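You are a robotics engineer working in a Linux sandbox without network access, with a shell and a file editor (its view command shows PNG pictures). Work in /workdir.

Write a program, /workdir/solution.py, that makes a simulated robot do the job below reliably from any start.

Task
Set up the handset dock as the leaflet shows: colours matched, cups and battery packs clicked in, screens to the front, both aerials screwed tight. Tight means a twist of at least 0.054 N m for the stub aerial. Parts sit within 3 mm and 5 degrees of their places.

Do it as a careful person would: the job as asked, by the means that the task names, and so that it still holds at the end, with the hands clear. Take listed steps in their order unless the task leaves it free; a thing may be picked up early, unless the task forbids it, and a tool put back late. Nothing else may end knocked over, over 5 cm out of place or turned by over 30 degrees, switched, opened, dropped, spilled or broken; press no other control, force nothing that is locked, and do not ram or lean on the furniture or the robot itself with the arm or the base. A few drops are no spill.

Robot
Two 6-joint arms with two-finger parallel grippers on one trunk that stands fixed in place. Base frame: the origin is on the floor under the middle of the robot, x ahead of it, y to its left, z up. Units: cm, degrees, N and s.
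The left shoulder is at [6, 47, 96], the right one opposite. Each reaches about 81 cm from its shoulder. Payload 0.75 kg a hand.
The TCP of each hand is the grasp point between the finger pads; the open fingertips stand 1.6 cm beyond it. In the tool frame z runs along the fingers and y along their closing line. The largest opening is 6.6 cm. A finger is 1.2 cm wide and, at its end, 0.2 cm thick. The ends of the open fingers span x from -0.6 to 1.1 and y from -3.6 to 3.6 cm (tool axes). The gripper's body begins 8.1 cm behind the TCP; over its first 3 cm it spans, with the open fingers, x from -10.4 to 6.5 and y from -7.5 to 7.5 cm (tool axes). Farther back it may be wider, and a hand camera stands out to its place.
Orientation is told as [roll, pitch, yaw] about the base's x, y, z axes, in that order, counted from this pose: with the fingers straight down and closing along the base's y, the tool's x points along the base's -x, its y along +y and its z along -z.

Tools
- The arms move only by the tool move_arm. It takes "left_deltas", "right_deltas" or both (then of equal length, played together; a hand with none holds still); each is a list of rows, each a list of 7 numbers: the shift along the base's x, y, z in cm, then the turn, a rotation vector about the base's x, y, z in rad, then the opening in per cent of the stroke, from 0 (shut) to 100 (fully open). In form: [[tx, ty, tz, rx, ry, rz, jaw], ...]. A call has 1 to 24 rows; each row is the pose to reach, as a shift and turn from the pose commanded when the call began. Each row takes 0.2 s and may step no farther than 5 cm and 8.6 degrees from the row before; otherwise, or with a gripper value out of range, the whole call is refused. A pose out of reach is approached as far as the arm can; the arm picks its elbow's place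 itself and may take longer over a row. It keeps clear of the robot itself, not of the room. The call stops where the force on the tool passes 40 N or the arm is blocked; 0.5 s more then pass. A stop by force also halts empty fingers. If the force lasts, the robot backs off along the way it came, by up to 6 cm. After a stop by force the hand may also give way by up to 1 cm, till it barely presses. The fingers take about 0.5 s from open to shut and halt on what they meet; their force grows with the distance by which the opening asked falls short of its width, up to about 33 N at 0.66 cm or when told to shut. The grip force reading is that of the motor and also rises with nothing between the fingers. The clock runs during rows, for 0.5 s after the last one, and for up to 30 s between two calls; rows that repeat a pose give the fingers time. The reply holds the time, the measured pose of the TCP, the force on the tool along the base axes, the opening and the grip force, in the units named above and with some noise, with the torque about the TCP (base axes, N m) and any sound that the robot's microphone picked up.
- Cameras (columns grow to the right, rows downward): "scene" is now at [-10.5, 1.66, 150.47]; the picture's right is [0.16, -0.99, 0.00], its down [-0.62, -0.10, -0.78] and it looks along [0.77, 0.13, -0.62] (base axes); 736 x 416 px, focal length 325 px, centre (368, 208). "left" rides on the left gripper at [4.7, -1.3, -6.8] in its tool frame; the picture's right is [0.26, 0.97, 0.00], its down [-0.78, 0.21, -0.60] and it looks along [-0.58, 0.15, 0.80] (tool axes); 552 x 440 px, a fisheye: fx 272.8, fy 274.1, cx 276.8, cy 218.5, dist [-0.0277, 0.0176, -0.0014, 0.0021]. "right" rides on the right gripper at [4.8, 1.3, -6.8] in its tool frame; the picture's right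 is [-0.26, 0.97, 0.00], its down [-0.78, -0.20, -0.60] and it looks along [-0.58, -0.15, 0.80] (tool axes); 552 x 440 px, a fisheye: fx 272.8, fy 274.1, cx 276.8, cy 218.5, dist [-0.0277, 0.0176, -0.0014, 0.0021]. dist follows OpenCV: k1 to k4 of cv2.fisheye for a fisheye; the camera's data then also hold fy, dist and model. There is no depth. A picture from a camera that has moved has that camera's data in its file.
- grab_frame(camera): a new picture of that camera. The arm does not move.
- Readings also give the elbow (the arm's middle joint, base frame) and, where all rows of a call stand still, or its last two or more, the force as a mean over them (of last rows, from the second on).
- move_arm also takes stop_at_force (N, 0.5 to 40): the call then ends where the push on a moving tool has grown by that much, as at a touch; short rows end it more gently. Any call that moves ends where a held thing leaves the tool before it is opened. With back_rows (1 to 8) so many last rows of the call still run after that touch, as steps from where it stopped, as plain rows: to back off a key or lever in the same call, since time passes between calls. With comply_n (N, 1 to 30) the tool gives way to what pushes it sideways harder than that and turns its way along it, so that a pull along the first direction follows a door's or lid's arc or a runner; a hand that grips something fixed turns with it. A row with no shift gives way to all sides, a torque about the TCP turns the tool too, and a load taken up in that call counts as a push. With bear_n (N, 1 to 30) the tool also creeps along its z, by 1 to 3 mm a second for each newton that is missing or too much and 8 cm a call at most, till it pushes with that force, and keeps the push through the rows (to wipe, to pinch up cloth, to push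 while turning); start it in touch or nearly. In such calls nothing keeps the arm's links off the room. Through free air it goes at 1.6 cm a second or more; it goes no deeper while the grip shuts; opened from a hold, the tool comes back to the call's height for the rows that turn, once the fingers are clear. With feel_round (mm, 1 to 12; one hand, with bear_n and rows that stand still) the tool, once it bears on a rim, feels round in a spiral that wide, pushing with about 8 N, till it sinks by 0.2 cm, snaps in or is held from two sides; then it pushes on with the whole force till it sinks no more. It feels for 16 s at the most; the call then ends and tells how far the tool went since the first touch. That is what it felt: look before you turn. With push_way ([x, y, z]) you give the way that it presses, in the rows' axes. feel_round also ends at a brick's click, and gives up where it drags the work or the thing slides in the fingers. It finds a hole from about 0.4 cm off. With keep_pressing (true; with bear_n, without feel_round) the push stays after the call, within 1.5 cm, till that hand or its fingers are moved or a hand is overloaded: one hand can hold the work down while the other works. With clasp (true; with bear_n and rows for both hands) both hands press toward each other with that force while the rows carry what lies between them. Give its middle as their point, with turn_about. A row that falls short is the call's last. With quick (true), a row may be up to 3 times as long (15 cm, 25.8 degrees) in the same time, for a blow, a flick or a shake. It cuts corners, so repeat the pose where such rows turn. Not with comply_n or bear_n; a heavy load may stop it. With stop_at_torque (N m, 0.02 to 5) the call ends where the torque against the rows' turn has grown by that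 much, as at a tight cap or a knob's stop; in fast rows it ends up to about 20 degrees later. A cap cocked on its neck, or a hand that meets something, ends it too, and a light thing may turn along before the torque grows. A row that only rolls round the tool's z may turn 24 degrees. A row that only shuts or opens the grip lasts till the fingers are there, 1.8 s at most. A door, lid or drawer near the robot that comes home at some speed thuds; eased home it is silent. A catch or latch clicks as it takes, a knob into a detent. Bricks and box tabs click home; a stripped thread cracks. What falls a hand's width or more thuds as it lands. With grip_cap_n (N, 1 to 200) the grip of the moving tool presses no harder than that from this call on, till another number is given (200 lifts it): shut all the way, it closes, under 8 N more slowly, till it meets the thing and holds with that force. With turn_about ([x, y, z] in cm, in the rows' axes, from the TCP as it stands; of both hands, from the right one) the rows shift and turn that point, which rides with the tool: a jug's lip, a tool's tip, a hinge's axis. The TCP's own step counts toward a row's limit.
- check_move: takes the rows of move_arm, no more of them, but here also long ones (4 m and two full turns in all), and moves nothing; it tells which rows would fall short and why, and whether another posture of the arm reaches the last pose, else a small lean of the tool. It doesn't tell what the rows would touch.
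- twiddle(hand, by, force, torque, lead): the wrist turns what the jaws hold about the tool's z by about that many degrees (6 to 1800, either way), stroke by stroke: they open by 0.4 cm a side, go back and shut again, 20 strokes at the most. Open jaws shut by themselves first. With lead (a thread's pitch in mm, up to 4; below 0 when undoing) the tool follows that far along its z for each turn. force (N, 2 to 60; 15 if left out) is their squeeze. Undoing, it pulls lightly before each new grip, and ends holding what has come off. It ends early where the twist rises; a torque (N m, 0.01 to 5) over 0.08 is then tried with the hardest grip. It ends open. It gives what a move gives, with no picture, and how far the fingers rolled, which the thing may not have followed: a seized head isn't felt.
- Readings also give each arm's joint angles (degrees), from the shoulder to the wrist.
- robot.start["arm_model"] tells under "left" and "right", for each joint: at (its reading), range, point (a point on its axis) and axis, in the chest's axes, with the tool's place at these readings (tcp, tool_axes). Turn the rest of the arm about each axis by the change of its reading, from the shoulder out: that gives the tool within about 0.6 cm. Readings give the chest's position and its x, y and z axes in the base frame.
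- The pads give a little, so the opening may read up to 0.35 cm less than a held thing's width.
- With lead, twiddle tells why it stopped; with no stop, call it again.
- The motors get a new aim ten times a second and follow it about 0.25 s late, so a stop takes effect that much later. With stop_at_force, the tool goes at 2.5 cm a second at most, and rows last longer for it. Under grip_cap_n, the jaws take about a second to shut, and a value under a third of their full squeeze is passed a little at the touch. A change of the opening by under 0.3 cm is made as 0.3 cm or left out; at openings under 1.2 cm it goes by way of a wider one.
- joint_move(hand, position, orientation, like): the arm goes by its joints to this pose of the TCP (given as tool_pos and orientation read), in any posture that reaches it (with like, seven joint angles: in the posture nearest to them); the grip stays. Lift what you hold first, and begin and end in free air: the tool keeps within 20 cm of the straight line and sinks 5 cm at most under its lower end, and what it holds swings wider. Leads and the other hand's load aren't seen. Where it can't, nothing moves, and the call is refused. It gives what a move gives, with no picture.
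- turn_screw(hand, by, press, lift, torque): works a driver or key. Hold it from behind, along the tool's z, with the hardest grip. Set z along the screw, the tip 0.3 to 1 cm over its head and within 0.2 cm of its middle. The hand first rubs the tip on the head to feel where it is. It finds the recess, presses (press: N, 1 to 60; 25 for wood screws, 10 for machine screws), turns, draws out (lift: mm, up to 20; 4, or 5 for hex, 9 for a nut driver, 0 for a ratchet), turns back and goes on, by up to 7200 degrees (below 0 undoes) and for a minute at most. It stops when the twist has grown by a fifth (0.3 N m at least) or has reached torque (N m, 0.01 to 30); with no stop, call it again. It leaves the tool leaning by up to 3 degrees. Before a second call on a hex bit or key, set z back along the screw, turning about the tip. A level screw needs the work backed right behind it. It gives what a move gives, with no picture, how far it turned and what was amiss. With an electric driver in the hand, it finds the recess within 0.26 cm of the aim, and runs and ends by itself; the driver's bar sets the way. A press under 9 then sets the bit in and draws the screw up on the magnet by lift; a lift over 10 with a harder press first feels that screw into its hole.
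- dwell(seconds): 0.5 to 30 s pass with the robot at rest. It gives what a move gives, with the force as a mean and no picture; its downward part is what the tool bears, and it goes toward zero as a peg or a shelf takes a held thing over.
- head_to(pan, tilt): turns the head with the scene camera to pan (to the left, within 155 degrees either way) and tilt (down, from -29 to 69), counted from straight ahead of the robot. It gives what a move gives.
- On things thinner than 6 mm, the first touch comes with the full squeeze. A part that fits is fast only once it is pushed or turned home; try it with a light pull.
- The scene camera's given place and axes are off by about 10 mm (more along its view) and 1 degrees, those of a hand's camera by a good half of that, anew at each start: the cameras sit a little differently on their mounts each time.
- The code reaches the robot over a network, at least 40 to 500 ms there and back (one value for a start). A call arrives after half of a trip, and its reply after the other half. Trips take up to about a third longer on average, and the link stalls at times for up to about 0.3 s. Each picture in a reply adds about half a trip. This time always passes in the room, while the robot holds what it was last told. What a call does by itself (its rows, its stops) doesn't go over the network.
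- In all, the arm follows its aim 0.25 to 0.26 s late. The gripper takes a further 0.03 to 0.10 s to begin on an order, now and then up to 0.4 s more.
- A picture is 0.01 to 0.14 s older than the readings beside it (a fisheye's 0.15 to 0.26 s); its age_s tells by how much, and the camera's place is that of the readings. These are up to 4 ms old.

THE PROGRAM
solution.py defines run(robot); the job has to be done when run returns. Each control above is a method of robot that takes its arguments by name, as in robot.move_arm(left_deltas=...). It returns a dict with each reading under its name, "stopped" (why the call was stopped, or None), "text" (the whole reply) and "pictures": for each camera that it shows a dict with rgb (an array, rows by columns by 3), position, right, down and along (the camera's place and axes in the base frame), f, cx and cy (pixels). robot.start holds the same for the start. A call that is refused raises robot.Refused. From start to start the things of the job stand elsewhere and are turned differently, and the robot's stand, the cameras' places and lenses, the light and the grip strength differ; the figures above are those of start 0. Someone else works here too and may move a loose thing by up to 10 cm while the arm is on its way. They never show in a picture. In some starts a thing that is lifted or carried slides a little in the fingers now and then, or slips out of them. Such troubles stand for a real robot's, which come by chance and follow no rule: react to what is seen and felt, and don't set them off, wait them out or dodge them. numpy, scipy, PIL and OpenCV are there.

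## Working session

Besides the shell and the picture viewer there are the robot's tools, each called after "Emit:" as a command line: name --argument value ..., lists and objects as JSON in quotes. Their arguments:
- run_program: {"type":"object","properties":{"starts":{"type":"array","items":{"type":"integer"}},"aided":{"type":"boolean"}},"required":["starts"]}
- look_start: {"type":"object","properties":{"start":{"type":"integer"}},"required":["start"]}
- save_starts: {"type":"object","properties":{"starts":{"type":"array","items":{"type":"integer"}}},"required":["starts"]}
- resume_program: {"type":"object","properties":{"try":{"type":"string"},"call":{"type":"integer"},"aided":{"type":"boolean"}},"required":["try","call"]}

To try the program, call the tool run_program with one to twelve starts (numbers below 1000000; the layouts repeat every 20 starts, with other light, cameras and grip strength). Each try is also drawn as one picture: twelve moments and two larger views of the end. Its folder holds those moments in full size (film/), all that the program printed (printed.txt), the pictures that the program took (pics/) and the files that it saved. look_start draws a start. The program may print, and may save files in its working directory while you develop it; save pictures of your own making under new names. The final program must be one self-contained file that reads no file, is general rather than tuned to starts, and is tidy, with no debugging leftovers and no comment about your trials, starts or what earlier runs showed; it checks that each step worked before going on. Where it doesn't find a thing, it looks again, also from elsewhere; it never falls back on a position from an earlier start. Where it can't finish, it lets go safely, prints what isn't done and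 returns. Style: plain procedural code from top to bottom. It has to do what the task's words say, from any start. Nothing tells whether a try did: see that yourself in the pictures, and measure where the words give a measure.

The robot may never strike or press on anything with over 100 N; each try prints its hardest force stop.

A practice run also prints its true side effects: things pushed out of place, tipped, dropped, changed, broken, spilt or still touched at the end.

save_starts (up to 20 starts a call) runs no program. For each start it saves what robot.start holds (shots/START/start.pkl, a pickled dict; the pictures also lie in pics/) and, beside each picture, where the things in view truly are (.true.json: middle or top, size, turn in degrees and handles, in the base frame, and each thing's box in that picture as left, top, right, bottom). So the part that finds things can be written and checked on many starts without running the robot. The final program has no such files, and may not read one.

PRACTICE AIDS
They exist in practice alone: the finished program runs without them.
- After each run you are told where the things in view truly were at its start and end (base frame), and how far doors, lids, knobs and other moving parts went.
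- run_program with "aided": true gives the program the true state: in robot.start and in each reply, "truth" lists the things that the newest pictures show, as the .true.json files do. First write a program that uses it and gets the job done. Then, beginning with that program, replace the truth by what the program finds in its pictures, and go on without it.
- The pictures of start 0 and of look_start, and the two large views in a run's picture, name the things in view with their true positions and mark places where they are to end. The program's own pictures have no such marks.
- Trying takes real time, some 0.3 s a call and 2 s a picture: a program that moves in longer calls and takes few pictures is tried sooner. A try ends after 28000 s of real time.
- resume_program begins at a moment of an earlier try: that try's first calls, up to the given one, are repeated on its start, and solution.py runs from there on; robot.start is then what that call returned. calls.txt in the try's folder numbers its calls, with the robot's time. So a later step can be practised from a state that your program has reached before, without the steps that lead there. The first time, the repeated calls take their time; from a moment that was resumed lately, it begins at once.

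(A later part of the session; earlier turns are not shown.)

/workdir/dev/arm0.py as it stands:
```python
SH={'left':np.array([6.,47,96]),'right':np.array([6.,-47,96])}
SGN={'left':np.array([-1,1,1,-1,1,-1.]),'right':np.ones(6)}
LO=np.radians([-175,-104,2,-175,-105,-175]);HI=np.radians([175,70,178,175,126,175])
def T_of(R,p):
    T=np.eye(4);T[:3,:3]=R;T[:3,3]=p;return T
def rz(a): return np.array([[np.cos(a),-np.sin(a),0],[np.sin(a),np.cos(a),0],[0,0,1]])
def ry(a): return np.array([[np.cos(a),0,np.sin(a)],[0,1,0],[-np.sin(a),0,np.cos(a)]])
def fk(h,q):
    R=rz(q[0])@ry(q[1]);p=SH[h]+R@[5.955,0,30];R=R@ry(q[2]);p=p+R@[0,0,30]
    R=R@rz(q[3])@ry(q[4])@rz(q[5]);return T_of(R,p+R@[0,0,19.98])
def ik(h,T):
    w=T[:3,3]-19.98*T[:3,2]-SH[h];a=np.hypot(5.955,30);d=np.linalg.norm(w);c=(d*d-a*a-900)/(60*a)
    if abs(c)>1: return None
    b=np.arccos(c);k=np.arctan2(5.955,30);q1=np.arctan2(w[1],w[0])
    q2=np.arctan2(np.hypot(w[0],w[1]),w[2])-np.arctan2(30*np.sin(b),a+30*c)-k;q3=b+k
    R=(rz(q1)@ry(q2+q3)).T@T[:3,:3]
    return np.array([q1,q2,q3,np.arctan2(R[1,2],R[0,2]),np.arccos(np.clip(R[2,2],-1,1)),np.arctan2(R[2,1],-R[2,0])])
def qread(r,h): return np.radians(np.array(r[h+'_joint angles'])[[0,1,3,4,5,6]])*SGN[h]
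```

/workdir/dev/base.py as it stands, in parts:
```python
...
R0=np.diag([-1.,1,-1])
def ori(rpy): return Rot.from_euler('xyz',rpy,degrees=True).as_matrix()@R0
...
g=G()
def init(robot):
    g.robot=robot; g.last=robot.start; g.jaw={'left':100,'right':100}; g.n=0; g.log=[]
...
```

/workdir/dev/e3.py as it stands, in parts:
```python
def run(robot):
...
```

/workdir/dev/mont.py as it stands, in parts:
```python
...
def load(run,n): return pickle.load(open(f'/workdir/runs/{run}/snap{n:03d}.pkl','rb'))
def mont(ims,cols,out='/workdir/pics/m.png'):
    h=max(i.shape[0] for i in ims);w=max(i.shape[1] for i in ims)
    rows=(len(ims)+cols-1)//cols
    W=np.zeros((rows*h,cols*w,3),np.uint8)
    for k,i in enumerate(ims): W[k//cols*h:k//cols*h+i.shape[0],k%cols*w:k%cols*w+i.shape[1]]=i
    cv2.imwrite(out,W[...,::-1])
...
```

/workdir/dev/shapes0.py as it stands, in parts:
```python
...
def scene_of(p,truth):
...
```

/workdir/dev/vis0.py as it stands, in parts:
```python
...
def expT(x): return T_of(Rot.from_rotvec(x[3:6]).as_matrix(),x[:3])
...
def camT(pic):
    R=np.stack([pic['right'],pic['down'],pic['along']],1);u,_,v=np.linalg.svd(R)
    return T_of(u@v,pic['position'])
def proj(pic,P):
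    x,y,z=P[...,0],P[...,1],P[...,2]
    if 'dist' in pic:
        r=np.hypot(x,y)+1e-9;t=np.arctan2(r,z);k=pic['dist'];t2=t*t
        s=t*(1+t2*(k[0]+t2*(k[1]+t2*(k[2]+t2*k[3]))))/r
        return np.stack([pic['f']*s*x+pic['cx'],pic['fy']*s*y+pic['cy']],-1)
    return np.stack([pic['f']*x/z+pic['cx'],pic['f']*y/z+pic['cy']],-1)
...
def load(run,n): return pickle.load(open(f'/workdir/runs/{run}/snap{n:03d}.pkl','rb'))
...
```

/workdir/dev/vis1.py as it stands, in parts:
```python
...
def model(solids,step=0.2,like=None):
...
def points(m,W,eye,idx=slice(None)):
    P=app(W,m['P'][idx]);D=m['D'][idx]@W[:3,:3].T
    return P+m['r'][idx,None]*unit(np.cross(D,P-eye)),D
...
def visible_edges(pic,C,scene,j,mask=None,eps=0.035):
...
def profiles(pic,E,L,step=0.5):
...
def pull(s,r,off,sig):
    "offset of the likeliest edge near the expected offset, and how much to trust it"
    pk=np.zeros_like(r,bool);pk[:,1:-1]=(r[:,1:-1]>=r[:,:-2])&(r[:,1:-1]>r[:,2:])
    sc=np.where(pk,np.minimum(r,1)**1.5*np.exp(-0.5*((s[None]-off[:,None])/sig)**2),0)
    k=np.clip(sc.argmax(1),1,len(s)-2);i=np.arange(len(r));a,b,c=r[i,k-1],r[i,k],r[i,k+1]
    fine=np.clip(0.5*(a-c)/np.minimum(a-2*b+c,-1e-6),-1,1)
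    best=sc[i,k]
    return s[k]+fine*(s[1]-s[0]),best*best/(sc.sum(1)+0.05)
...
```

Emit:
run_program --starts '[10,30]' --aided true

```text
start 10: the program ran to its end; ended at 380 s after 230 calls; force stops 0; side effects: none; picture: runs/006_start10/film.png
truly, at the start (base frame, cm): blue handset middle [49.0, 36.5, 76.9], turned -88.0 degrees; blue stylus middle [36.2, -29.9, 81.0], turned -90.0 degrees; green handset middle [49.0, 45.0, 76.9], turned -92.0 degrees; green stylus middle [36.2, -18.9, 81.0], turned -90.0 degrees; yellow handset middle [49.0, 28.0, 76.9], turned -89.0 degrees; yellow stylus middle [36.2, -24.4, 81.0], turned -90.0 degrees; blue cup middle [53.0, -29.0, 77.7], turned -86.0 degrees; battery pack middle [34.5, 31.0, 76.5], turned -93.0 degrees; green cup middle [53.0, -18.5, 77.7], turned -93.0 degrees; battery pack middle [34.5, 23.0, 76.5], turned -88.0 degrees; yellow cup middle [44.5, -24.5, 77.7], turned -88.0 degrees; battery pack middle [34.5, 15.0, 76.5], turned -86.0 degrees; stub aerial middle [43.5, -16.5, 80.2], turned -90.0 degrees; stub aerial middle [43.5, -32.5, 80.2], turned -90.0 degrees; charging dock middle [46.5, 6.0, 77.6], turned -90.0 degrees; dock board middle [43.0, 6.0, 76.4], turned -90.0 degrees
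truly, at the end (base frame, cm): blue handset middle [49.0, 36.5, 76.9], turned -88.0 degrees; blue stylus middle [36.2, -29.9, 81.0], turned -90.0 degrees; green handset middle [49.0, 45.0, 76.9], turned -92.0 degrees; green stylus middle [36.2, -18.9, 81.0], turned -90.0 degrees; yellow handset middle [49.0, 28.0, 76.9], turned -89.0 degrees; yellow stylus middle [36.2, -24.4, 81.0], turned -90.0 degrees; blue cup middle [53.0, -29.0, 77.7], turned -86.0 degrees; battery pack middle [34.5, 31.0, 76.5], turned -93.0 degrees; green cup middle [53.0, -18.5, 77.7], turned -93.0 degrees; battery pack middle [34.5, 23.0, 76.5], turned -88.0 degrees; yellow cup middle [44.5, -24.5, 77.7], turned -88.0 degrees; battery pack middle [34.5, 15.0, 76.5], turned -86.0 degrees; stub aerial middle [43.5, -16.5, 80.2], turned -90.0 degrees; stub aerial middle [43.5, -32.5, 80.2], turned -90.0 degrees; teal t-shirt middle [37.1, -53.6, 78.7], its own corners (two of the hem, then the upper outer ends) [[37.0, -61.6, 75.2], [36.0, -54.2, 75.1], [46.4, -48.7, 75.1], [28.8, -59.0, 75.1]], the middle of its top edge [38.4, -45.2, 75.5], 19% lying open; washcloth middle [58.0, -49.8, 77.2], its own corners [[56.9, -54.6, 75.3], [64.1, -45.8, 75.3], [54.6, -47.7, 78.9], [48.7, -56.8, 75.3]], 28% lying open
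truly, parts that move: left drawer of the table slides from 0 (shut) to 310 (open) mm: 0 at the start, 0 to 0 on the way, 0 at the end; right drawer of the table slides from 0 (shut) to 310 (open) mm: 0 at the start, 0 to 0 on the way, 0 at the end
snap 0 left cal
snap 1 left cal
snap 2 left cal
snap 3 left cal
snap 4 left again
snap 5 left cal
snap 6 left cal
snap 7 left cal
snap 8 left cal
snap 9 left again
snap 10 left cal
snap 11 left cal
snap 12 left cal
snap 13 left cal
snap 14 left again
snap 15 left cal
snap 16 left cal
snap 17 left cal
snap 18 left cal
snap 19 left again
snap 20 left cal
snap 21 left cal
snap 22 left cal
snap 23 left cal
snap 24 left again
snap 25 left cal
snap 26 left cal
snap 27 right cal
snap 28 right cal
snap 29 right cal
snap 30 right cal
snap 31 right again
snap 32 right cal
snap 33 right cal
snap 34 right cal
snap 35 right cal
snap 36 right again
snap 37 right cal
snap 38 right cal
snap 39 right cal
snap 40 right cal
snap 41 right again
snap 42 right cal
snap 43 right cal
snap 44 right cal
snap 45 right cal
snap 46 right again
snap 47 right cal
snap 48 right cal
snap 49 right cal
snap 50 right cal
snap 51 right again
snap 52 right cal
snap 53 right cal

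start 30: the program ran to its end; ended at 402 s after 230 calls; force stops 0; side effects: none; picture: runs/006_start30/film.png
truly, at the start (base frame, cm): blue handset middle [49.0, 36.5, 76.9], turned -88.0 degrees; blue stylus middle [36.2, -29.9, 81.0], turned -90.0 degrees; green handset middle [49.0, 45.0, 76.9], turned -92.0 degrees; green stylus middle [36.2, -18.9, 81.0], turned -90.0 degrees; yellow handset middle [49.0, 28.0, 76.9], turned -89.0 degrees; yellow stylus middle [36.2, -24.4, 81.0], turned -90.0 degrees; blue cup middle [53.0, -29.0, 77.7], turned -86.0 degrees; battery pack middle [34.5, 31.0, 76.5], turned -93.0 degrees; green cup middle [53.0, -18.5, 77.7], turned -93.0 degrees; battery pack middle [34.5, 23.0, 76.5], turned -88.0 degrees; yellow cup middle [44.5, -24.5, 77.7], turned -88.0 degrees; battery pack middle [34.5, 15.0, 76.5], turned -86.0 degrees; stub aerial middle [43.5, -16.5, 80.2], turned -90.0 degrees; stub aerial middle [43.5, -32.5, 80.2], turned -90.0 degrees; charging dock middle [46.5, 6.0, 77.6], turned -90.0 degrees; dock board middle [43.0, 6.0, 76.4], turned -90.0 degrees
truly, at the end (base frame, cm): blue handset middle [49.0, 36.5, 76.9], turned -88.0 degrees; blue stylus middle [36.2, -29.9, 81.0], turned -90.0 degrees; green handset middle [49.0, 45.0, 76.9], turned -92.0 degrees; green stylus middle [36.2, -18.9, 81.0], turned -90.0 degrees; yellow handset middle [49.0, 28.0, 76.9], turned -89.0 degrees; yellow stylus middle [36.2, -24.4, 81.0], turned -90.0 degrees; blue cup middle [53.0, -29.0, 77.7], turned -86.0 degrees; battery pack middle [34.5, 31.0, 76.5], turned -93.0 degrees; green cup middle [53.0, -18.5, 77.7], turned -93.0 degrees; battery pack middle [34.5, 23.0, 76.5],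 turned -88.0 degrees; yellow cup middle [44.5, -24.5, 77.7], turned -88.0 degrees; battery pack middle [34.5, 15.0, 76.5], turned -86.0 degrees; stub aerial middle [43.5, -16.5, 80.2], turned -90.0 degrees; stub aerial middle [43.5, -32.5, 80.2], turned -90.0 degrees; teal t-shirt middle [37.1, -53.6, 78.7], its own corners (two of the hem, then the upper outer ends) [[37.0, -61.6, 75.2], [36.0, -54.2, 75.1], [46.4, -48.7, 75.1], [28.8, -59.0, 75.1]], the middle of its top edge [38.4, -45.2, 75.5], 19% lying open; washcloth middle [58.0, -49.8, 77.2], its own corners [[56.9, -54.6, 75.3], [64.1, -45.8, 75.3], [54.6, -47.7, 78.9], [48.7, -56.8, 75.3]], 28% lying open
truly, parts that move: right drawer of the table slides from 0 (shut) to 310 (open) mm: 0 at the start, 0 to 0 on the way, 0 at the end
snap 0 left cal
snap 1 left cal
snap 2 left cal
snap 3 left cal
snap 4 left again
snap 5 left cal
snap 6 left cal
snap 7 left cal
snap 8 left cal
snap 9 left again
snap 10 left cal
snap 11 left cal
snap 12 left cal
snap 13 left cal
snap 14 left again
snap 15 left cal
snap 16 left cal
snap 17 left cal
snap 18 left cal
snap 19 left again
snap 20 left cal
snap 21 left cal
snap 22 left cal
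snap 23 left cal
snap 24 left again
snap 25 left cal
snap 26 left cal
snap 27 right cal
snap 28 right cal
snap 29 right cal
snap 30 right cal
snap 31 right again
snap 32 right cal
snap 33 right cal
snap 34 right cal
snap 35 right cal
snap 36 right again
snap 37 right cal
snap 38 right cal
snap 39 right cal
snap 40 right cal
snap 41 right again
snap 42 right cal
snap 43 right cal
snap 44 right cal
snap 45 right cal
snap 46 right again
snap 47 right cal
snap 48 right cal
snap 49 right cal
snap 50 right cal
snap 51 right again
snap 52 right cal
snap 53 right cal
```

```bash
cd /workdir; ls runs; grep -h ODD runs/*start10/printed.txt | head
```

```text
002_start1
003_start2
004_start2
005_start4
006_start10
006_start30
```

```bash
cd /workdir; cat > /tmp/d.py <<'E'
import sys;sys.path.insert(0,'/workdir/dev')
exec(open('/workdir/dev/base.py').read());exec(open('/workdir/dev/arm0.py').read())
np.set_printoptions(linewidth=200,suppress=True,precision=2)
for run in('006_start10','006_start30'):
  log=pickle.load(open(f'/workdir/runs/{run}/log.pkl','rb'))
  prev=None
  for i,e in enumerate(log):
    h=e['h'];r=e['r'];T=T_of(ori(r[h+'_orientation']),r[h+'_tool_pos']);q=qread(r,h)
    J=np.zeros((6,6));T0=fk(h,q)
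    for k in range(6):
        T1=fk(h,q+np.eye(6)[k]*1e-5);J[:3,k]=(T1[:3,3]-T0[:3,3])/1e-3;J[3:,k]=Rot.from_matrix(T1[:3,:3]@T0[:3,:3].T).as_rotvec()/1e-5
    tau=J.T@np.r_[r.get(h+'_mean force',r[h+'_contact_force']),r[h+'_moment']]
    if run.endswith('10') and (2<=i<16 or 26<=i<38 or i in(24,25,48,49)): print(i,e['tag'][:2],'dcmd',np.degrees(e['q']-prev[0]),'dq',np.degrees(ik(h,T)-prev[1]),'err',np.degrees(e['q']-ik(h,T)),'tau',tau)
    prev=(e['q'],ik(h,T));e['err']=np.degrees(e['q']-ik(h,T));e['tau']=tau;e['fkerr']=T0[:3,3]-T[:3,3]
  for h in SH:
    L=[e for e in log if e['h']==h];E=np.array([e['err'] for e in L]);print(run,h,'min',np.percentile(E,3,0),'max',np.percentile(E,97,0),'fk',np.mean([e['fkerr'] for e in L],0),np.std([e['fkerr'] for e in L],0))
    tau=np.array([e['tau'] for e in L]);print('   kp',[np.polyfit(np.radians(E[:,k]),tau[:,k],1).round(2).tolist() for k in range(6)],'res deg',np.array([np.std(E[:,k]-np.polyval(np.polyfit(tau[:,k],E[:,k],1),tau[:,k])) for k in range(6)]))
E
python3 /tmp/d.py
```

```text
2 go dcmd [-54.71  37.16 -25.81   0.   -11.35 -54.71] dq [-54.84  36.62 -24.29  -0.24 -11.45 -54.21] err [-0.35 -0.31  0.4   0.05 -1.95 -0.68] tau [0.03 0.73 2.82 0.16 1.78 0.1 ]
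3 sm dcmd [ 0.04  0.1   0.05 -0.47  0.33  0.16] dq [ 0.04  0.3  -0.15 -0.4   0.18 -0.07] err [-0.35 -0.52  0.6  -0.02 -1.81 -0.45] tau [0.08 0.54 2.44 0.15 1.5  0.04]
4 sm dcmd [ 0.05  0.    0.02  0.2   0.07 -0.33] dq [0. 0. 0. 0. 0. 0.] err [-0.3  -0.51  0.63  0.18 -1.74 -0.78] tau [0.15 0.27 0.94 0.16 0.58 0.07]
5 sm dcmd [-0.1   0.03 -0.02  0.   -0.44 -0.03] dq [-0.05 -0.01  0.04  0.05 -0.75  0.04] err [-0.35 -0.47  0.56  0.13 -1.43 -0.84] tau [0.17 0.14 0.08 0.16 0.08 0.07]
6 sm dcmd [-0.11  0.46  0.48 -3.15 -2.25 -0.13] dq [-0.24  0.12 -0.06 -2.68 -2.13 -0.62] err [-0.22 -0.12  1.1  -0.34 -1.54 -0.35] tau [ 0.49 -1.35 -1.25  0.33 -0.19  0.14]
7 sm dcmd [ 0.13 -0.15  0.85  0.03  0.46  2.58] dq [-0.    0.08  0.76 -0.37  0.39  2.19] err [-0.09 -0.35  1.19  0.06 -1.47  0.04] tau [ 0.07 -0.99 -1.49 -0.14 -0.68 -0.1 ]
8 sm dcmd [ 0.07 -0.24 -0.8   1.41  0.77 -1.34] dq [ 0.02 -0.01  0.03  1.38  0.85 -0.5 ] err [-0.04 -0.58  0.36  0.09 -1.55 -0.8 ] tau [0.12 0.33 0.79 0.08 0.35 0.09]
9 sm dcmd [-0.07 -0.46 -0.28  0.9   0.47 -0.97] dq [-0.05 -0.03  0.02  1.    0.5  -1.07] err [-0.05 -1.01  0.06  0.   -1.58 -0.7 ] tau [ 0.06  1.28  0.89  0.04 -0.1   0.07]
10 sm dcmd [ 0.1   0.14 -0.24  0.69  0.06  0.34] dq [ 0.02  0.02 -0.05  0.37  0.06 -0.06] err [ 0.02 -0.88 -0.14  0.32 -1.58 -0.3 ] tau [-0.05  1.76  1.8  -0.09  0.48 -0.04]
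11 sm dcmd [ 0.06  0.04 -0.21  0.04  0.23 -0.01] dq [-0.02  0.01 -0.43  0.03  0.07  0.06] err [ 0.1  -0.85  0.09  0.33 -1.41 -0.37] tau [-0.27  1.49  1.86 -0.17  0.56 -0.03]
12 sm dcmd [-0.52  0.11 -0.17  0.42  1.03 -2.09] dq [-0.02  0.02 -0.2   0.52  0.74 -1.73] err [-0.39 -0.76  0.11  0.23 -1.12 -0.73] tau [-0.13  1.01  0.91 -0.04  0.08  0.09]
13 sm dcmd [ 0.28 -0.05  0.01  0.24 -0.2   1.05] dq [-0.04  0.04 -0.12  0.26  0.27  0.51] err [-0.07 -0.86  0.24  0.21 -1.59 -0.19] tau [-0.08  1.35  2.09 -0.06  0.92 -0.09]
14 sm dcmd [-0.57 -0.04 -0.1   0.8   0.02 -1.65] dq [-0.22 -0.01 -0.11  0.96  0.05 -1.34] err [-0.42 -0.88  0.26  0.05 -1.62 -0.5 ] tau [0.21 1.39 2.09 0.05 0.78 0.08]
15 sm dcmd [ 0.6   0.29 -0.15 -0.45  0.31  1.53] dq [ 0.02 -0.05 -0.   -0.25  0.06  1.08] err [ 0.16 -0.54  0.11 -0.15 -1.37 -0.05] tau [-0.09  1.38  2.75 -0.08  1.29 -0.11]
24 sm dcmd [ 0.38 -0.16 -0.36  1.19 -0.57 -1.24] dq [ 0.02 -0.05  0.05  1.16 -0.63 -1.14] err [-0.07 -0.24  0.46  0.22 -1.41 -0.82] tau [ 0.07 -0.17 -0.15  0.04  0.04  0.07]
25 dw dcmd [0. 0. 0. 0. 0. 0.] dq [ 0.02  0.02 -0.03  0.14 -0.01 -0.12] err [-0.09 -0.25  0.48  0.07 -1.4  -0.7 ] tau [ 0.02 -0.3  -0.38 -0.   -0.04  0.05]
26 go dcmd [-13.76  33.16 -43.05  43.93 -15.74 -26.55] dq [-13.65  33.2  -42.66  42.64 -16.02 -25.22] err [-0.2  -0.29  0.1   1.36 -1.13 -2.03] tau [ 1.99  0.9   2.86 -0.23  2.91  0.07]
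27 sm dcmd [ 0.85 -0.36 -0.2   1.95 -1.41  0.19] dq [ 0.53  0.26 -0.95  1.79 -1.13  0.1 ] err [ 0.12 -0.91  0.85  1.52 -1.41 -1.94] tau [ 1.16  0.46  1.76 -0.24  1.92 -0.08]
28 sm dcmd [-0.34  0.5  -0.04 -1.54  0.84  0.76] dq [-0.01  0.32 -0.11 -0.78  0.39  0.17] err [-0.21 -0.73  0.92  0.76 -0.96 -1.35] tau [ 0.39 -0.13  0.88 -0.07  1.12 -0.  ]
29 sm dcmd [ 0.58  0.03 -0.2  -0.32  0.14 -0.25] dq [ 0.    0.59 -1.21 -0.84  1.01  0.49] err [ 0.37 -1.29  1.93  1.28 -1.83 -2.09] tau [ 2.03  1.24  3.15 -0.31  3.1  -0.01]
30 sm dcmd [-0.37 -0.74  0.59 -0.73 -1.24  0.48] dq [ 0.01  0.11 -0.26 -0.71 -0.56  0.32] err [-0.02 -2.13  2.78  1.26 -2.5  -1.93] tau [-1.29 -1.23 -2.61  0.36 -2.34 -0.06]
31 sm dcmd [-0.23  0.25 -0.2   1.29  0.98 -0.89] dq [ 0.03 -0.08  1.04  1.05 -0.46 -0.56] err [-0.27 -1.81  1.54  1.5  -1.06 -2.25] tau [-1.77 -0.64 -2.63  0.19 -2.84  0.01]
32 sm dcmd [-0.16 -0.49  0.1  -0.81  1.74  1.03] dq [-0.09 -0.01 -0.01 -0.42  2.18  0.5 ] err [-0.34 -2.29  1.66  1.11 -1.5  -1.72] tau [-1.03  1.21 -0.83 -0.08 -1.81 -0.04]
33 sm dcmd [-0.13  0.13  0.14  0.12 -0.23 -0.92] dq [-0.03 -0.02  0.31 -0.06 -0.48 -0.23] err [-0.44 -2.14  1.5   1.29 -1.24 -2.4 ] tau [-1.97 -0.02 -2.63  0.25 -3.2   0.1 ]
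34 sm dcmd [ 0.73 -0.15  0.11 -0.79 -0.36 -1.69] dq [ 0.01  0.05 -0.09 -0.75  0.05 -1.54] err [ 0.27 -2.34  1.7   1.24 -1.65 -2.55] tau [-1.63  0.74 -1.08 -0.05 -1.89  0.1 ]
35 sm dcmd [-0.49  0.3  -0.05  0.1  -0.28  0.3 ] dq [ 0.01 -0.04  0.3   0.38 -0.59 -0.74] err [-0.23 -2.01  1.35  0.97 -1.34 -1.5 ] tau [-1.53 -0.49 -2.53  0.18 -2.71 -0.04]
36 sm dcmd [-0.65  0.04 -0.21 -0.11 -0.01  0.03] dq [-0.66  0.17 -0.29 -0.01  0.15  0.1 ] err [-0.21 -2.14  1.44  0.87 -1.5  -1.57] tau [-1.41  0.23 -1.86  0.11 -2.4   0.02]
37 sm dcmd [ 0.04  0.18 -0.12  0.15 -0.53  0.56] dq [-0.01 -0.14  0.3  -0.17 -0.56  0.25] err [-0.15 -1.82  1.02  1.18 -1.47 -1.25] tau [-1.12  0.59 -0.39 -0.15 -0.82 -0.06]
48 sm dcmd [-0.06 -0.31 -0.27 -0.36 -0.4  -0.12] dq [-0.04 -0.07 -0.28 -0.22 -0.37  0.48] err [ 0.29 -1.23  0.58  1.1  -1.39 -1.71] tau [ 0.69  1.2   1.86 -0.22  1.5   0.02]
49 dw dcmd [0. 0. 0. 0. 0. 0.] dq [0. 0. 0. 0. 0. 0.] err [ 0.29 -1.23  0.58  1.1  -1.39 -1.71] tau [ 0.79  1.42  2.17 -0.28  1.72  0.03]
006_start10 left min [-0.43 -2.34 -0.2  -0.98 -2.19 -3.4 ] max [ 0.47  0.29  1.84  2.94 -0.74  0.91] fk [ 0.    0.01 -0.01] [0.03 0.02 0.03]
   kp [[3.99, -0.09], [-3.17, 0.43], [-78.18, 1.38], [0.45, -0.04], [5.51, 0.2], [-0.54, -0.0]] res deg [0.29 0.73 0.63 1.02 0.41 1.14]
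006_start10 right min [-0.49 -3.09  0.01 -1.38 -2.65 -0.19] max [ 0.35 -0.04  2.87  0.3  -0.44  2.2 ] fk [-0.   -0.   -0.02] [0.03 0.02 0.04]
   kp [[-33.99, -0.08], [-7.18, 0.08], [1.7, -0.17], [-1.46, 0.0], [-21.03, -0.69], [-1.57, 0.02]] res deg [0.26 0.87 1.35 0.49 0.78 0.69]
006_start30 left min [-0.37 -2.03 -0.1  -0.78 -2.08 -3.45] max [ 0.53  0.29  1.62  2.85 -0.85  0.54] fk [-0.  0. -0.] [0.02 0.02 0.03]
   kp [[-39.62, 0.19], [-9.37, 0.26], [-85.02, 1.59], [0.34, -0.04], [-50.88, -0.95], [-0.77, -0.01]] res deg [0.25 0.62 0.49 1.06 0.32 1.14]
006_start30 right min [-0.51 -2.71 -0.12 -1.11 -2.38 -0.32] max [ 0.43 -0.14  2.75  0.33 -0.44  1.75] fk [-0.    0.   -0.01] [0.02 0.03 0.04]
   kp [[-34.19, -0.03], [-16.02, -0.11], [-1.37, -0.09], [-2.68, 0.01], [-46.26, -1.11], [-1.86, 0.02]] res deg [0.3  0.69 0.75 0.43 0.47 0.59]
```

```bash
cd /workdir; cat > /tmp/d2.py <<'E'
import sys;sys.path.insert(0,'/workdir/dev')
exec(open('/workdir/dev/base.py').read());exec(open('/workdir/dev/arm0.py').read())
np.set_printoptions(linewidth=220,suppress=True,precision=2)
import matplotlib; matplotlib.use('Agg'); import matplotlib.pyplot as plt
fig,ax=plt.subplots(6,2,figsize=(16,13))
run='006_start10'
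log=pickle.load(open(f'/workdir/runs/{run}/log.pkl','rb'))
print(pickle.load(open('/workdir/shots/10/start.pkl','rb'))['left_orientation'])
for e in log:
    h=e['h'];r=e['r'];T=T_of(ori(r[h+'_orientation']),r[h+'_tool_pos']);e['T']=T;e['qm']=ik(h,T);C=fk(h,e['q'])
    e['ce']=np.r_[T[:3,3]-C[:3,3],np.degrees(Rot.from_matrix(T[:3,:3]@C[:3,:3].T).as_rotvec())]
L=[e for e in log if e['h']=='left']
for k in range(6):
    for c,(a,b) in enumerate(((1,25),(25,49))):
        S=L[a:b];ax[k,c].plot([np.degrees(e['q'][k]-S[0]['q'][k]) for e in S],'o-');ax[k,c].plot([np.degrees(e['qm'][k]-S[0]['q'][k]) for e in S],'x-');ax[k,c].grid()
plt.tight_layout();plt.savefig('/workdir/pics/m.png',dpi=80)
for h in SH:
    E=np.array([e['ce'] for e in log if e['h']==h and e['tag']=='go']);print(E.mean(0),E.std(0))
E
python3 /tmp/d2.py
```

```text
Traceback (most recent call last):
  File "/tmp/d2.py", line 4, in <module>
    import matplotlib; matplotlib.use('Agg'); import matplotlib.pyplot as plt
    ^^^^^^^^^^^^^^^^^
ModuleNotFoundError: No module named 'matplotlib'
```

```bash
cd /workdir; cat > dev/plot.py <<'E'
import numpy as np,cv2
COL=[(200,0,0),(0,0,220),(0,150,0),(200,120,0),(150,0,150),(0,0,0)]
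def plot(series,w=760,h=190,title='',xs=None,dots=False):
    im=np.full((h,w,3),255,np.uint8);lo=min(np.min(s) for s in series);hi=max(np.max(s) for s in series)+1e-9
    for i,s in enumerate(series):
        x=np.arange(len(s)) if xs is None else np.array(xs);P=np.c_[50+(x-x.min())/(np.ptp(x)+1e-9)*(w-60),h-10-(np.array(s)-lo)/(hi-lo)*(h-25)].astype(int)
        if not dots: cv2.polylines(im,[P],False,COL[i%6],1,cv2.LINE_AA)
        for p in P: cv2.circle(im,tuple(map(int,p)),2,COL[i%6],-1)
    cv2.putText(im,'%.2f'%hi,(0,20),0,.4,(0,0,0));cv2.putText(im,'%.2f'%lo,(0,h-8),0,.4,(0,0,0));cv2.putText(im,title,(60,12),0,.45,(0,0,0));return im
E
python3 - <<'E'
s=open('/tmp/d2.py').read()
s=s.replace("import matplotlib; matplotlib.use('Agg'); import matplotlib.pyplot as plt\nfig,ax=plt.subplots(6,2,figsize=(16,13))","from plot import plot;from mont import mont;ims=[]")
s=s.replace("ax[k,c].plot([np.degrees(e['q'][k]-S[0]['q'][k]) for e in S],'o-');ax[k,c].plot([np.degrees(e['qm'][k]-S[0]['q'][k]) for e in S],'x-');ax[k,c].grid()","a=np.degrees([e['q'][k] for e in S]);b=np.degrees([e['qm'][k] for e in S]);ims.append(plot([a-a.mean(),b-b.mean()],title=f'J{k+1} red cmd, off {b.mean()-a.mean():.2f}'))")
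s=s.replace("plt.tight_layout();plt.savefig('/workdir/pics/m.png',dpi=80)","mont(ims,2)")
open('/tmp/d2.py','w').write(s)
E
python3 /tmp/d2.py
```

```text
[1.0, 0.9, -0.2]
[-0.17  0.16 -0.37  1.27  1.11 -0.16] [0.15 0.21 0.37 0.39 0.4  0.49]
[-0.17 -0.09 -0.8  -1.64  1.11  0.4 ] [0.18 0.17 0.6  0.57 0.32 0.44]
```

View /workdir/pics/m.png

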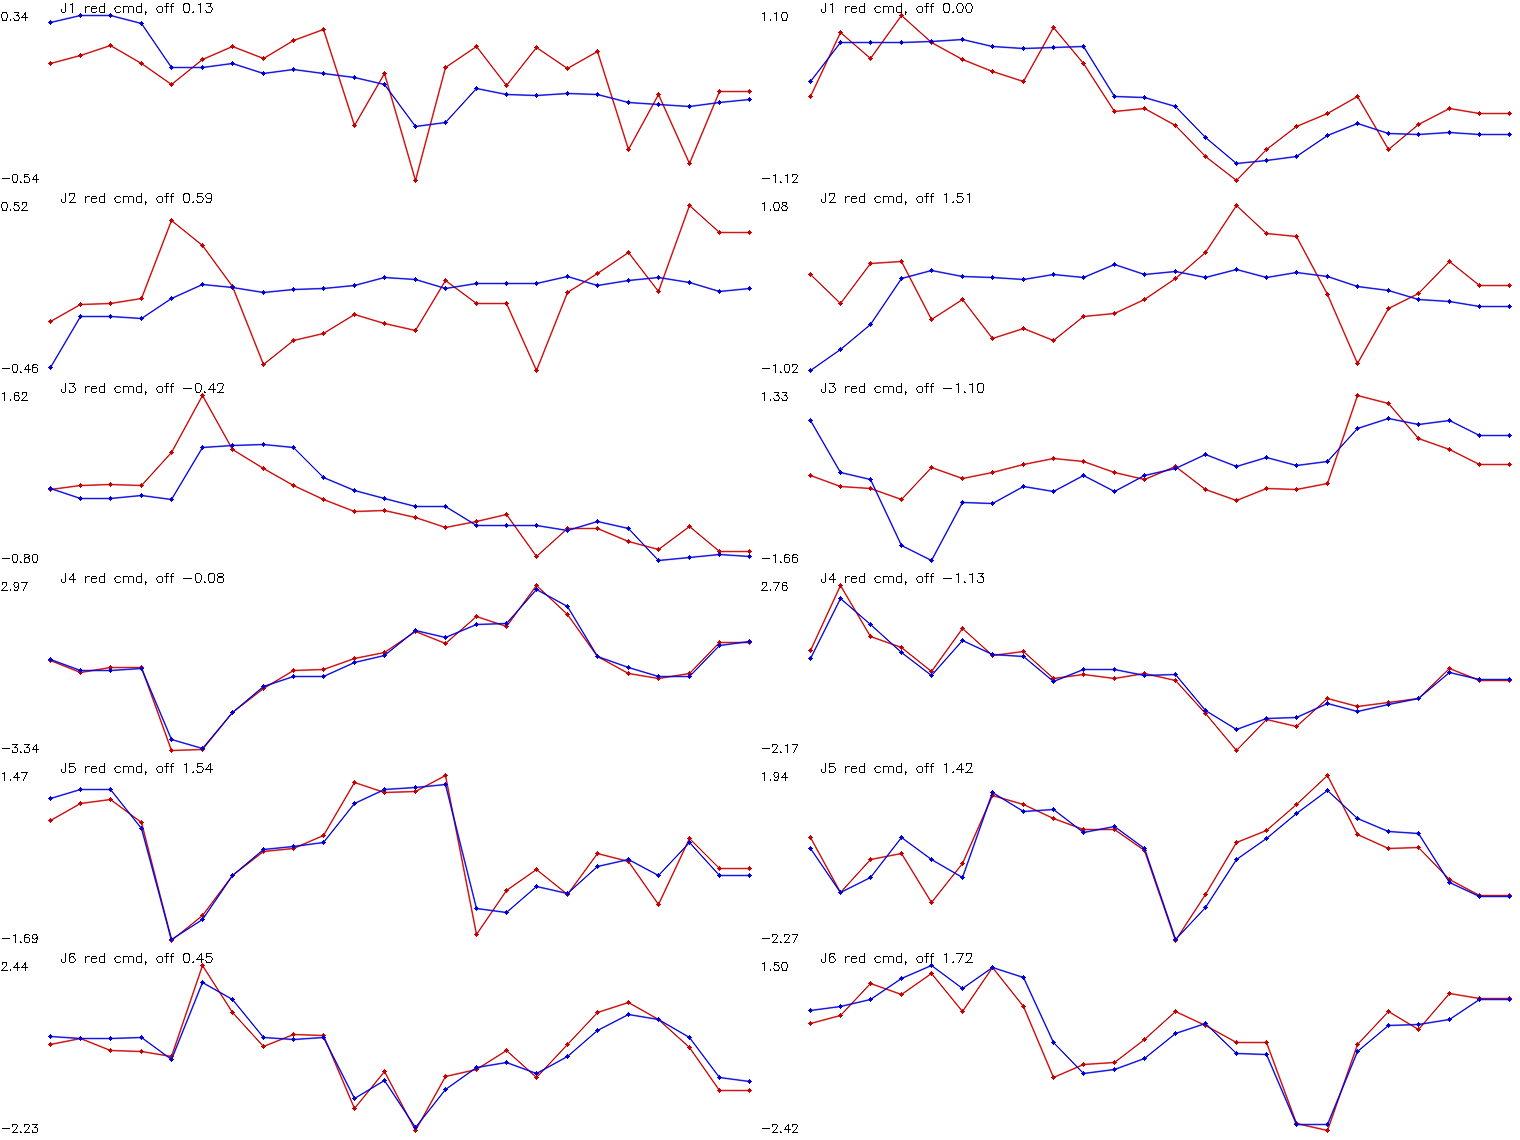

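```bash
cd /workdir; cat > dev/e4.py <<'E'
def run(robot):
    init(robot);log=[]
    cmd={h:T_of(ori(robot.start[h+'_orientation']),robot.start[h+'_tool_pos']) for h in SH}
    def jmove(h,q,tag,hold=1):
        q0=ik(h,cmd[h]);T0=cmd[h]
        for n in range(1,200):
            Ts=[T0]+[fk(h,q0+(q-q0)*k/n) for k in range(1,n+1)]
            if all(np.linalg.norm(a[:3,3]-b[:3,3])<3 and Rot.from_matrix(a[:3,:3]@b[:3,:3].T).magnitude()<.13 for a,b in zip(Ts,Ts[1:])):break
        Ts=Ts[1:]+[Ts[-1]]*hold
        for i in range(0,len(Ts),24):
            T0=cmd[h];rows=[[*map(float,T[:3,3]-T0[:3,3]),*map(float,Rot.from_matrix(T[:3,:3]@T0[:3,:3].T).as_rotvec()),100] for T in Ts[i:i+24]]
            r=robot.move_arm(**{h+'_deltas':rows});cmd[h]=Ts[i:i+24][-1];g.last=r
            odd=[(k,v) for k,v in r.items() if ' hand ' in k]
            if odd or r['stopped']: print('ODD',odd,r['stopped'])
        log.append(dict(h=h,q=q,tag=tag,r={k:v for k,v in r.items() if k not in('pictures','truth')}))
    jmove('right',ik('right',T_of(R0,[30,-40,105])),'home')
    h='left'
    for p,o in(([40,20,92],[0,0,0]),([56,3,90],[0,-55,0])):
        q=ik(h,T_of(ori(o),p));jmove(h,q,'go',0)
        for i in range(3):
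            r=robot.dwell(seconds=1);log.append(dict(h=h,q=q,tag='dwell',r={k:v for k,v in r.items() if k not in('pictures','truth')}))
        for i in range(4): jmove(h,q,'same',0)
        for k,st in((0,.15),(1,.3),(2,.25),(4,.15)):
            for a in [*range(1,7),*range(5,-7,-1),*range(-5,1)]: jmove(h,q+np.eye(6)[k]*np.radians(a*st),f'J{k}',0)
    pickle.dump(log,open('log.pkl','wb'))
E
cat dev/base.py dev/arm0.py dev/e4.py > solution.py
cat > /tmp/cal.py <<'E'
import sys;sys.path.insert(0,'/workdir/dev')
from shapes0 import *; from mont import mont,bright
import json
p=pickle.load(open('/tmp/cams2.pkl','rb'))[2]
truth=json.load(open('/workdir/shots/10/pics/000_scene.true.json'))['things']
for c in('left','right'):
    for t in json.load(open(f'/workdir/shots/10/pics/000_{c}.true.json'))['things']:
        if not any(t['centre']==u['centre'] for u in truth): truth.append(t)
truth=[t for t in truth if t['name'].split()[-1] in('dock','handset','pack','cup','aerial','stylus')]
S=[(model(s),W) for _,s,W in scene_of(p,truth)];names=[n for n,_,_ in scene_of(p,truth)]
res={}
for run in('006_start10','006_start30'):
  recs={n:load(run,n) for n in range(54)};masks={}
  for cam in('left','right'):
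    st=np.stack([r['pic']['rgb'].mean(2) for r in recs.values() if r['cam']==cam]);q=np.percentile(st,90,axis=0)
    m=(q<0.55*np.percentile(q,75)).astype(np.uint8);masks[cam]=cv2.dilate(cv2.morphologyEx(m,cv2.MORPH_OPEN,np.ones((3,3))),np.ones((7,7)))>0
  for n,r in recs.items():
    pic=r['pic'];C=camT(pic)
    for L,sig in((36,24),(30,16),(24,12),(20,8),(12,5),(8,3),(5,1.5),(4,1)):
        Es=[(j,visible_edges(pic,C,S,j,masks[r['cam']])) for j in range(len(S)) if names[j] not in('table',) and 'stylus' not in names[j]]
        Es=[(j,E) for j,E in Es if len(E['idx'])]
        E={k:np.concatenate([e[k] for _,e in Es]) for k in Es[0][1]}
        P=np.vstack([points(S[j][0],S[j][1],C[:3,3],e['idx'])[0] for j,e in Es])
        s,R,w=profiles(pic,E,L)
        for it in range(3):
            f=lambda x:((proj(pic,app(inv(C@expT(x)),P))-E['uv'])*E['n']).sum(1)
            off=f(np.zeros(6));J=np.stack([(f(np.eye(6)[k]*1e-4)-off)/1e-4 for k in range(6)],1)
            t,c=pull(s,R,off,sig);W=w*c
            x=np.linalg.solve(J.T@(J*W[:,None])+np.diag([1,1,1,400,400,400])*sig**2,J.T@(W*(t-off)));C=C@expT(x)
    res[run,n]=dict(C=C,q=(w*c).sum()/w.sum(),H=J.T@(J*W[:,None]),cam=r['cam'],read=r['read'],C0=camT(pic),tag=r['tag'])
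pickle.dump(res,open('/tmp/cal.pkl','wb'));print(np.round([v['q'] for v in res.values()],2))
E
python3 /tmp/cal.py
```

```text
[0.26 0.28 0.27 0.11 0.1  0.28 0.22 0.28 0.28 0.27 0.24 0.25 0.27 0.26
 0.27 0.28 0.23 0.27 0.24 0.24 0.25 0.26 0.29 0.27 0.26 0.25 0.23 0.32
 0.29 0.31 0.32 0.32 0.33 0.29 0.33 0.31 0.31 0.33 0.31 0.28 0.27 0.27
 0.31 0.32 0.33 0.29 0.29 0.31 0.3  0.3  0.33 0.32 0.28 0.27 0.33 0.37
 0.35 0.32 0.33 0.37 0.29 0.36 0.36 0.36 0.31 0.32 0.34 0.34 0.33 0.37
 0.31 0.35 0.31 0.3  0.34 0.34 0.38 0.33 0.34 0.32 0.29 0.41 0.38 0.4
 0.38 0.38 0.4  0.36 0.41 0.41 0.41 0.4  0.38 0.34 0.33 0.33 0.37 0.38
 0.4  0.37 0.36 0.38 0.35 0.36 0.4  0.4  0.37 0.34]
```

Emit:
run_program --starts '[10]' --aided true

```text
start 10: the program ran to its end; ended at 182 s after 209 calls; force stops 0; side effects: none; picture: runs/007_start10/film.png
truly, at the start (base frame, cm): blue handset middle [49.0, 36.5, 76.9], turned -88.0 degrees; blue stylus middle [36.2, -29.9, 81.0], turned -90.0 degrees; green handset middle [49.0, 45.0, 76.9], turned -92.0 degrees; green stylus middle [36.2, -18.9, 81.0], turned -90.0 degrees; yellow handset middle [49.0, 28.0, 76.9], turned -89.0 degrees; yellow stylus middle [36.2, -24.4, 81.0], turned -90.0 degrees; blue cup middle [53.0, -29.0, 77.7], turned -86.0 degrees; battery pack middle [34.5, 31.0, 76.5], turned -93.0 degrees; green cup middle [53.0, -18.5, 77.7], turned -93.0 degrees; battery pack middle [34.5, 23.0, 76.5], turned -88.0 degrees; yellow cup middle [44.5, -24.5, 77.7], turned -88.0 degrees; battery pack middle [34.5, 15.0, 76.5], turned -86.0 degrees; stub aerial middle [43.5, -16.5, 80.2], turned -90.0 degrees; stub aerial middle [43.5, -32.5, 80.2], turned -90.0 degrees; charging dock middle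 [46.5, 6.0, 77.6], turned -90.0 degrees; dock board middle [43.0, 6.0, 76.4], turned -90.0 degrees
truly, at the end (base frame, cm): blue handset middle [49.0, 36.5, 76.9], turned -88.0 degrees; blue stylus middle [36.2, -29.9, 81.0], turned -90.0 degrees; green handset middle [49.0, 45.0, 76.9], turned -92.0 degrees; green stylus middle [36.2, -18.9, 81.0], turned -90.0 degrees; yellow handset middle [49.0, 28.0, 76.9], turned -89.0 degrees; yellow stylus middle [36.2, -24.4, 81.0], turned -90.0 degrees; blue cup middle [53.0, -29.0, 77.7], turned -86.0 degrees; battery pack middle [34.5, 31.0, 76.5], turned -93.0 degrees; green cup middle [53.0, -18.5, 77.7], turned -93.0 degrees; battery pack middle [34.5, 23.0, 76.5], turned -88.0 degrees; yellow cup middle [44.5, -24.5, 77.7], turned -88.0 degrees; battery pack middle [34.5, 15.0, 76.5], turned -86.0 degrees; stub aerial middle [43.5, -16.5, 80.2], turned -90.0 degrees; stub aerial middle [43.5, -32.5, 80.2], turned -90.0 degrees; charging dock middle [46.5, 6.0, 77.6], turned -90.0 degrees; dock board middle [43.0, 6.0, 76.4], turned -90.0 degrees
```

```bash
cd /workdir; cat > /tmp/d3.py <<'E'
import sys;sys.path.insert(0,'/workdir/dev')
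exec(open('/workdir/dev/base.py').read());exec(open('/workdir/dev/arm0.py').read())
np.set_printoptions(linewidth=220,suppress=True,precision=2)
from plot import plot;from mont import mont;ims=[]
log=pickle.load(open(f'/workdir/runs/007_start10/log.pkl','rb'))
for e in log:
    h=e['h'];r=e['r'];T=T_of(ori(r[h+'_orientation']),r[h+'_tool_pos']);e['qm']=(ik(h,T)+qread(r,h))/2
    if e['tag'] in('go','dwell','same'): print(e['tag'],r['t'],np.degrees(e['qm']-e['q']),T[:3,3]-fk(h,e['q'])[:3,3],r[h+'_contact_force'])
for k in(0,1,2,4):
    S=[e for e in log if e['tag']==f'J{k}']
    for S in(S[:24],S[24:]):
        q0=S[-1]['q'];ims.append(plot([np.degrees([e['q'][k]-q0[k] for e in S])]+[np.degrees([e['qm'][j]-(q0[j] if j==k else S[0]['qm'][j]) for e in S]) for j in [k]+[j for j in(0,1,2,4) if j!=k]],h=260,title=f'J{k+1}'))
mont(ims,2)
E
python3 /tmp/d3.py
```

```text
go 5.1 [-0.02 -0.55 -0.23 -0.32  0.56  0.13] [-0.1  -0.06  0.54] [0.9, -2.3, 3.3]
dwell 6.7 [-0.02 -0.54 -0.05 -0.32  0.37  0.14] [-0.12 -0.04  0.45] [0.4, -1.3, 3.3]
dwell 8.3 [-0.02 -0.54 -0.05 -0.32  0.37  0.14] [-0.12 -0.04  0.45] [1.3, -0.8, 2.5]
dwell 9.9 [-0.02 -0.54 -0.05 -0.32  0.37  0.14] [-0.12 -0.04  0.45] [0.9, -1.1, 2.5]
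same 10.7 [-0.02 -0.54 -0.05 -0.32  0.37  0.14] [-0.12 -0.04  0.45] [1.0, -1.2, 2.2]
same 11.7 [-0.02 -0.54 -0.05 -0.32  0.37  0.14] [-0.12 -0.04  0.45] [0.0, -1.2, 3.3]
same 12.6 [-0.02 -0.54 -0.05 -0.32  0.37  0.14] [-0.12 -0.04  0.45] [0.5, -0.5, 3.0]
same 13.4 [-0.02 -0.54 -0.05 -0.32  0.37  0.14] [-0.12 -0.04  0.45] [0.2, -1.3, 2.8]
go 94.9 [ 0.13 -1.32  3.68  0.56 -1.41 -0.72] [-0.53  0.64 -0.82] [-7.5, 9.2, 1.1]
dwell 96.5 [ 0.13 -1.21  3.55  0.89 -1.54 -0.78] [-0.44  0.56 -0.76] [-7.1, 9.8, 1.1]
dwell 98.2 [ 0.13 -1.2   3.53  0.88 -1.53 -0.77] [-0.44  0.55 -0.76] [-6.3, 9.0, 2.8]
dwell 99.8 [ 0.13 -1.2   3.53  0.88 -1.53 -0.77] [-0.44  0.55 -0.76] [-7.5, 9.8, 2.0]
same 100.6 [ 0.13 -1.2   3.53  0.88 -1.53 -0.77] [-0.44  0.55 -0.76] [-6.7, 9.5, 1.9]
same 101.4 [ 0.13 -1.2   3.53  0.88 -1.53 -0.77] [-0.44  0.55 -0.76] [-8.2, 9.8, 1.8]
same 102.2 [ 0.13 -1.2   3.53  0.88 -1.53 -0.77] [-0.44  0.55 -0.76] [-8.7, 8.8, 2.0]
same 103.0 [ 0.13 -1.2   3.53  0.88 -1.53 -0.77] [-0.44  0.55 -0.76] [-7.6, 10.1, 1.9]
```

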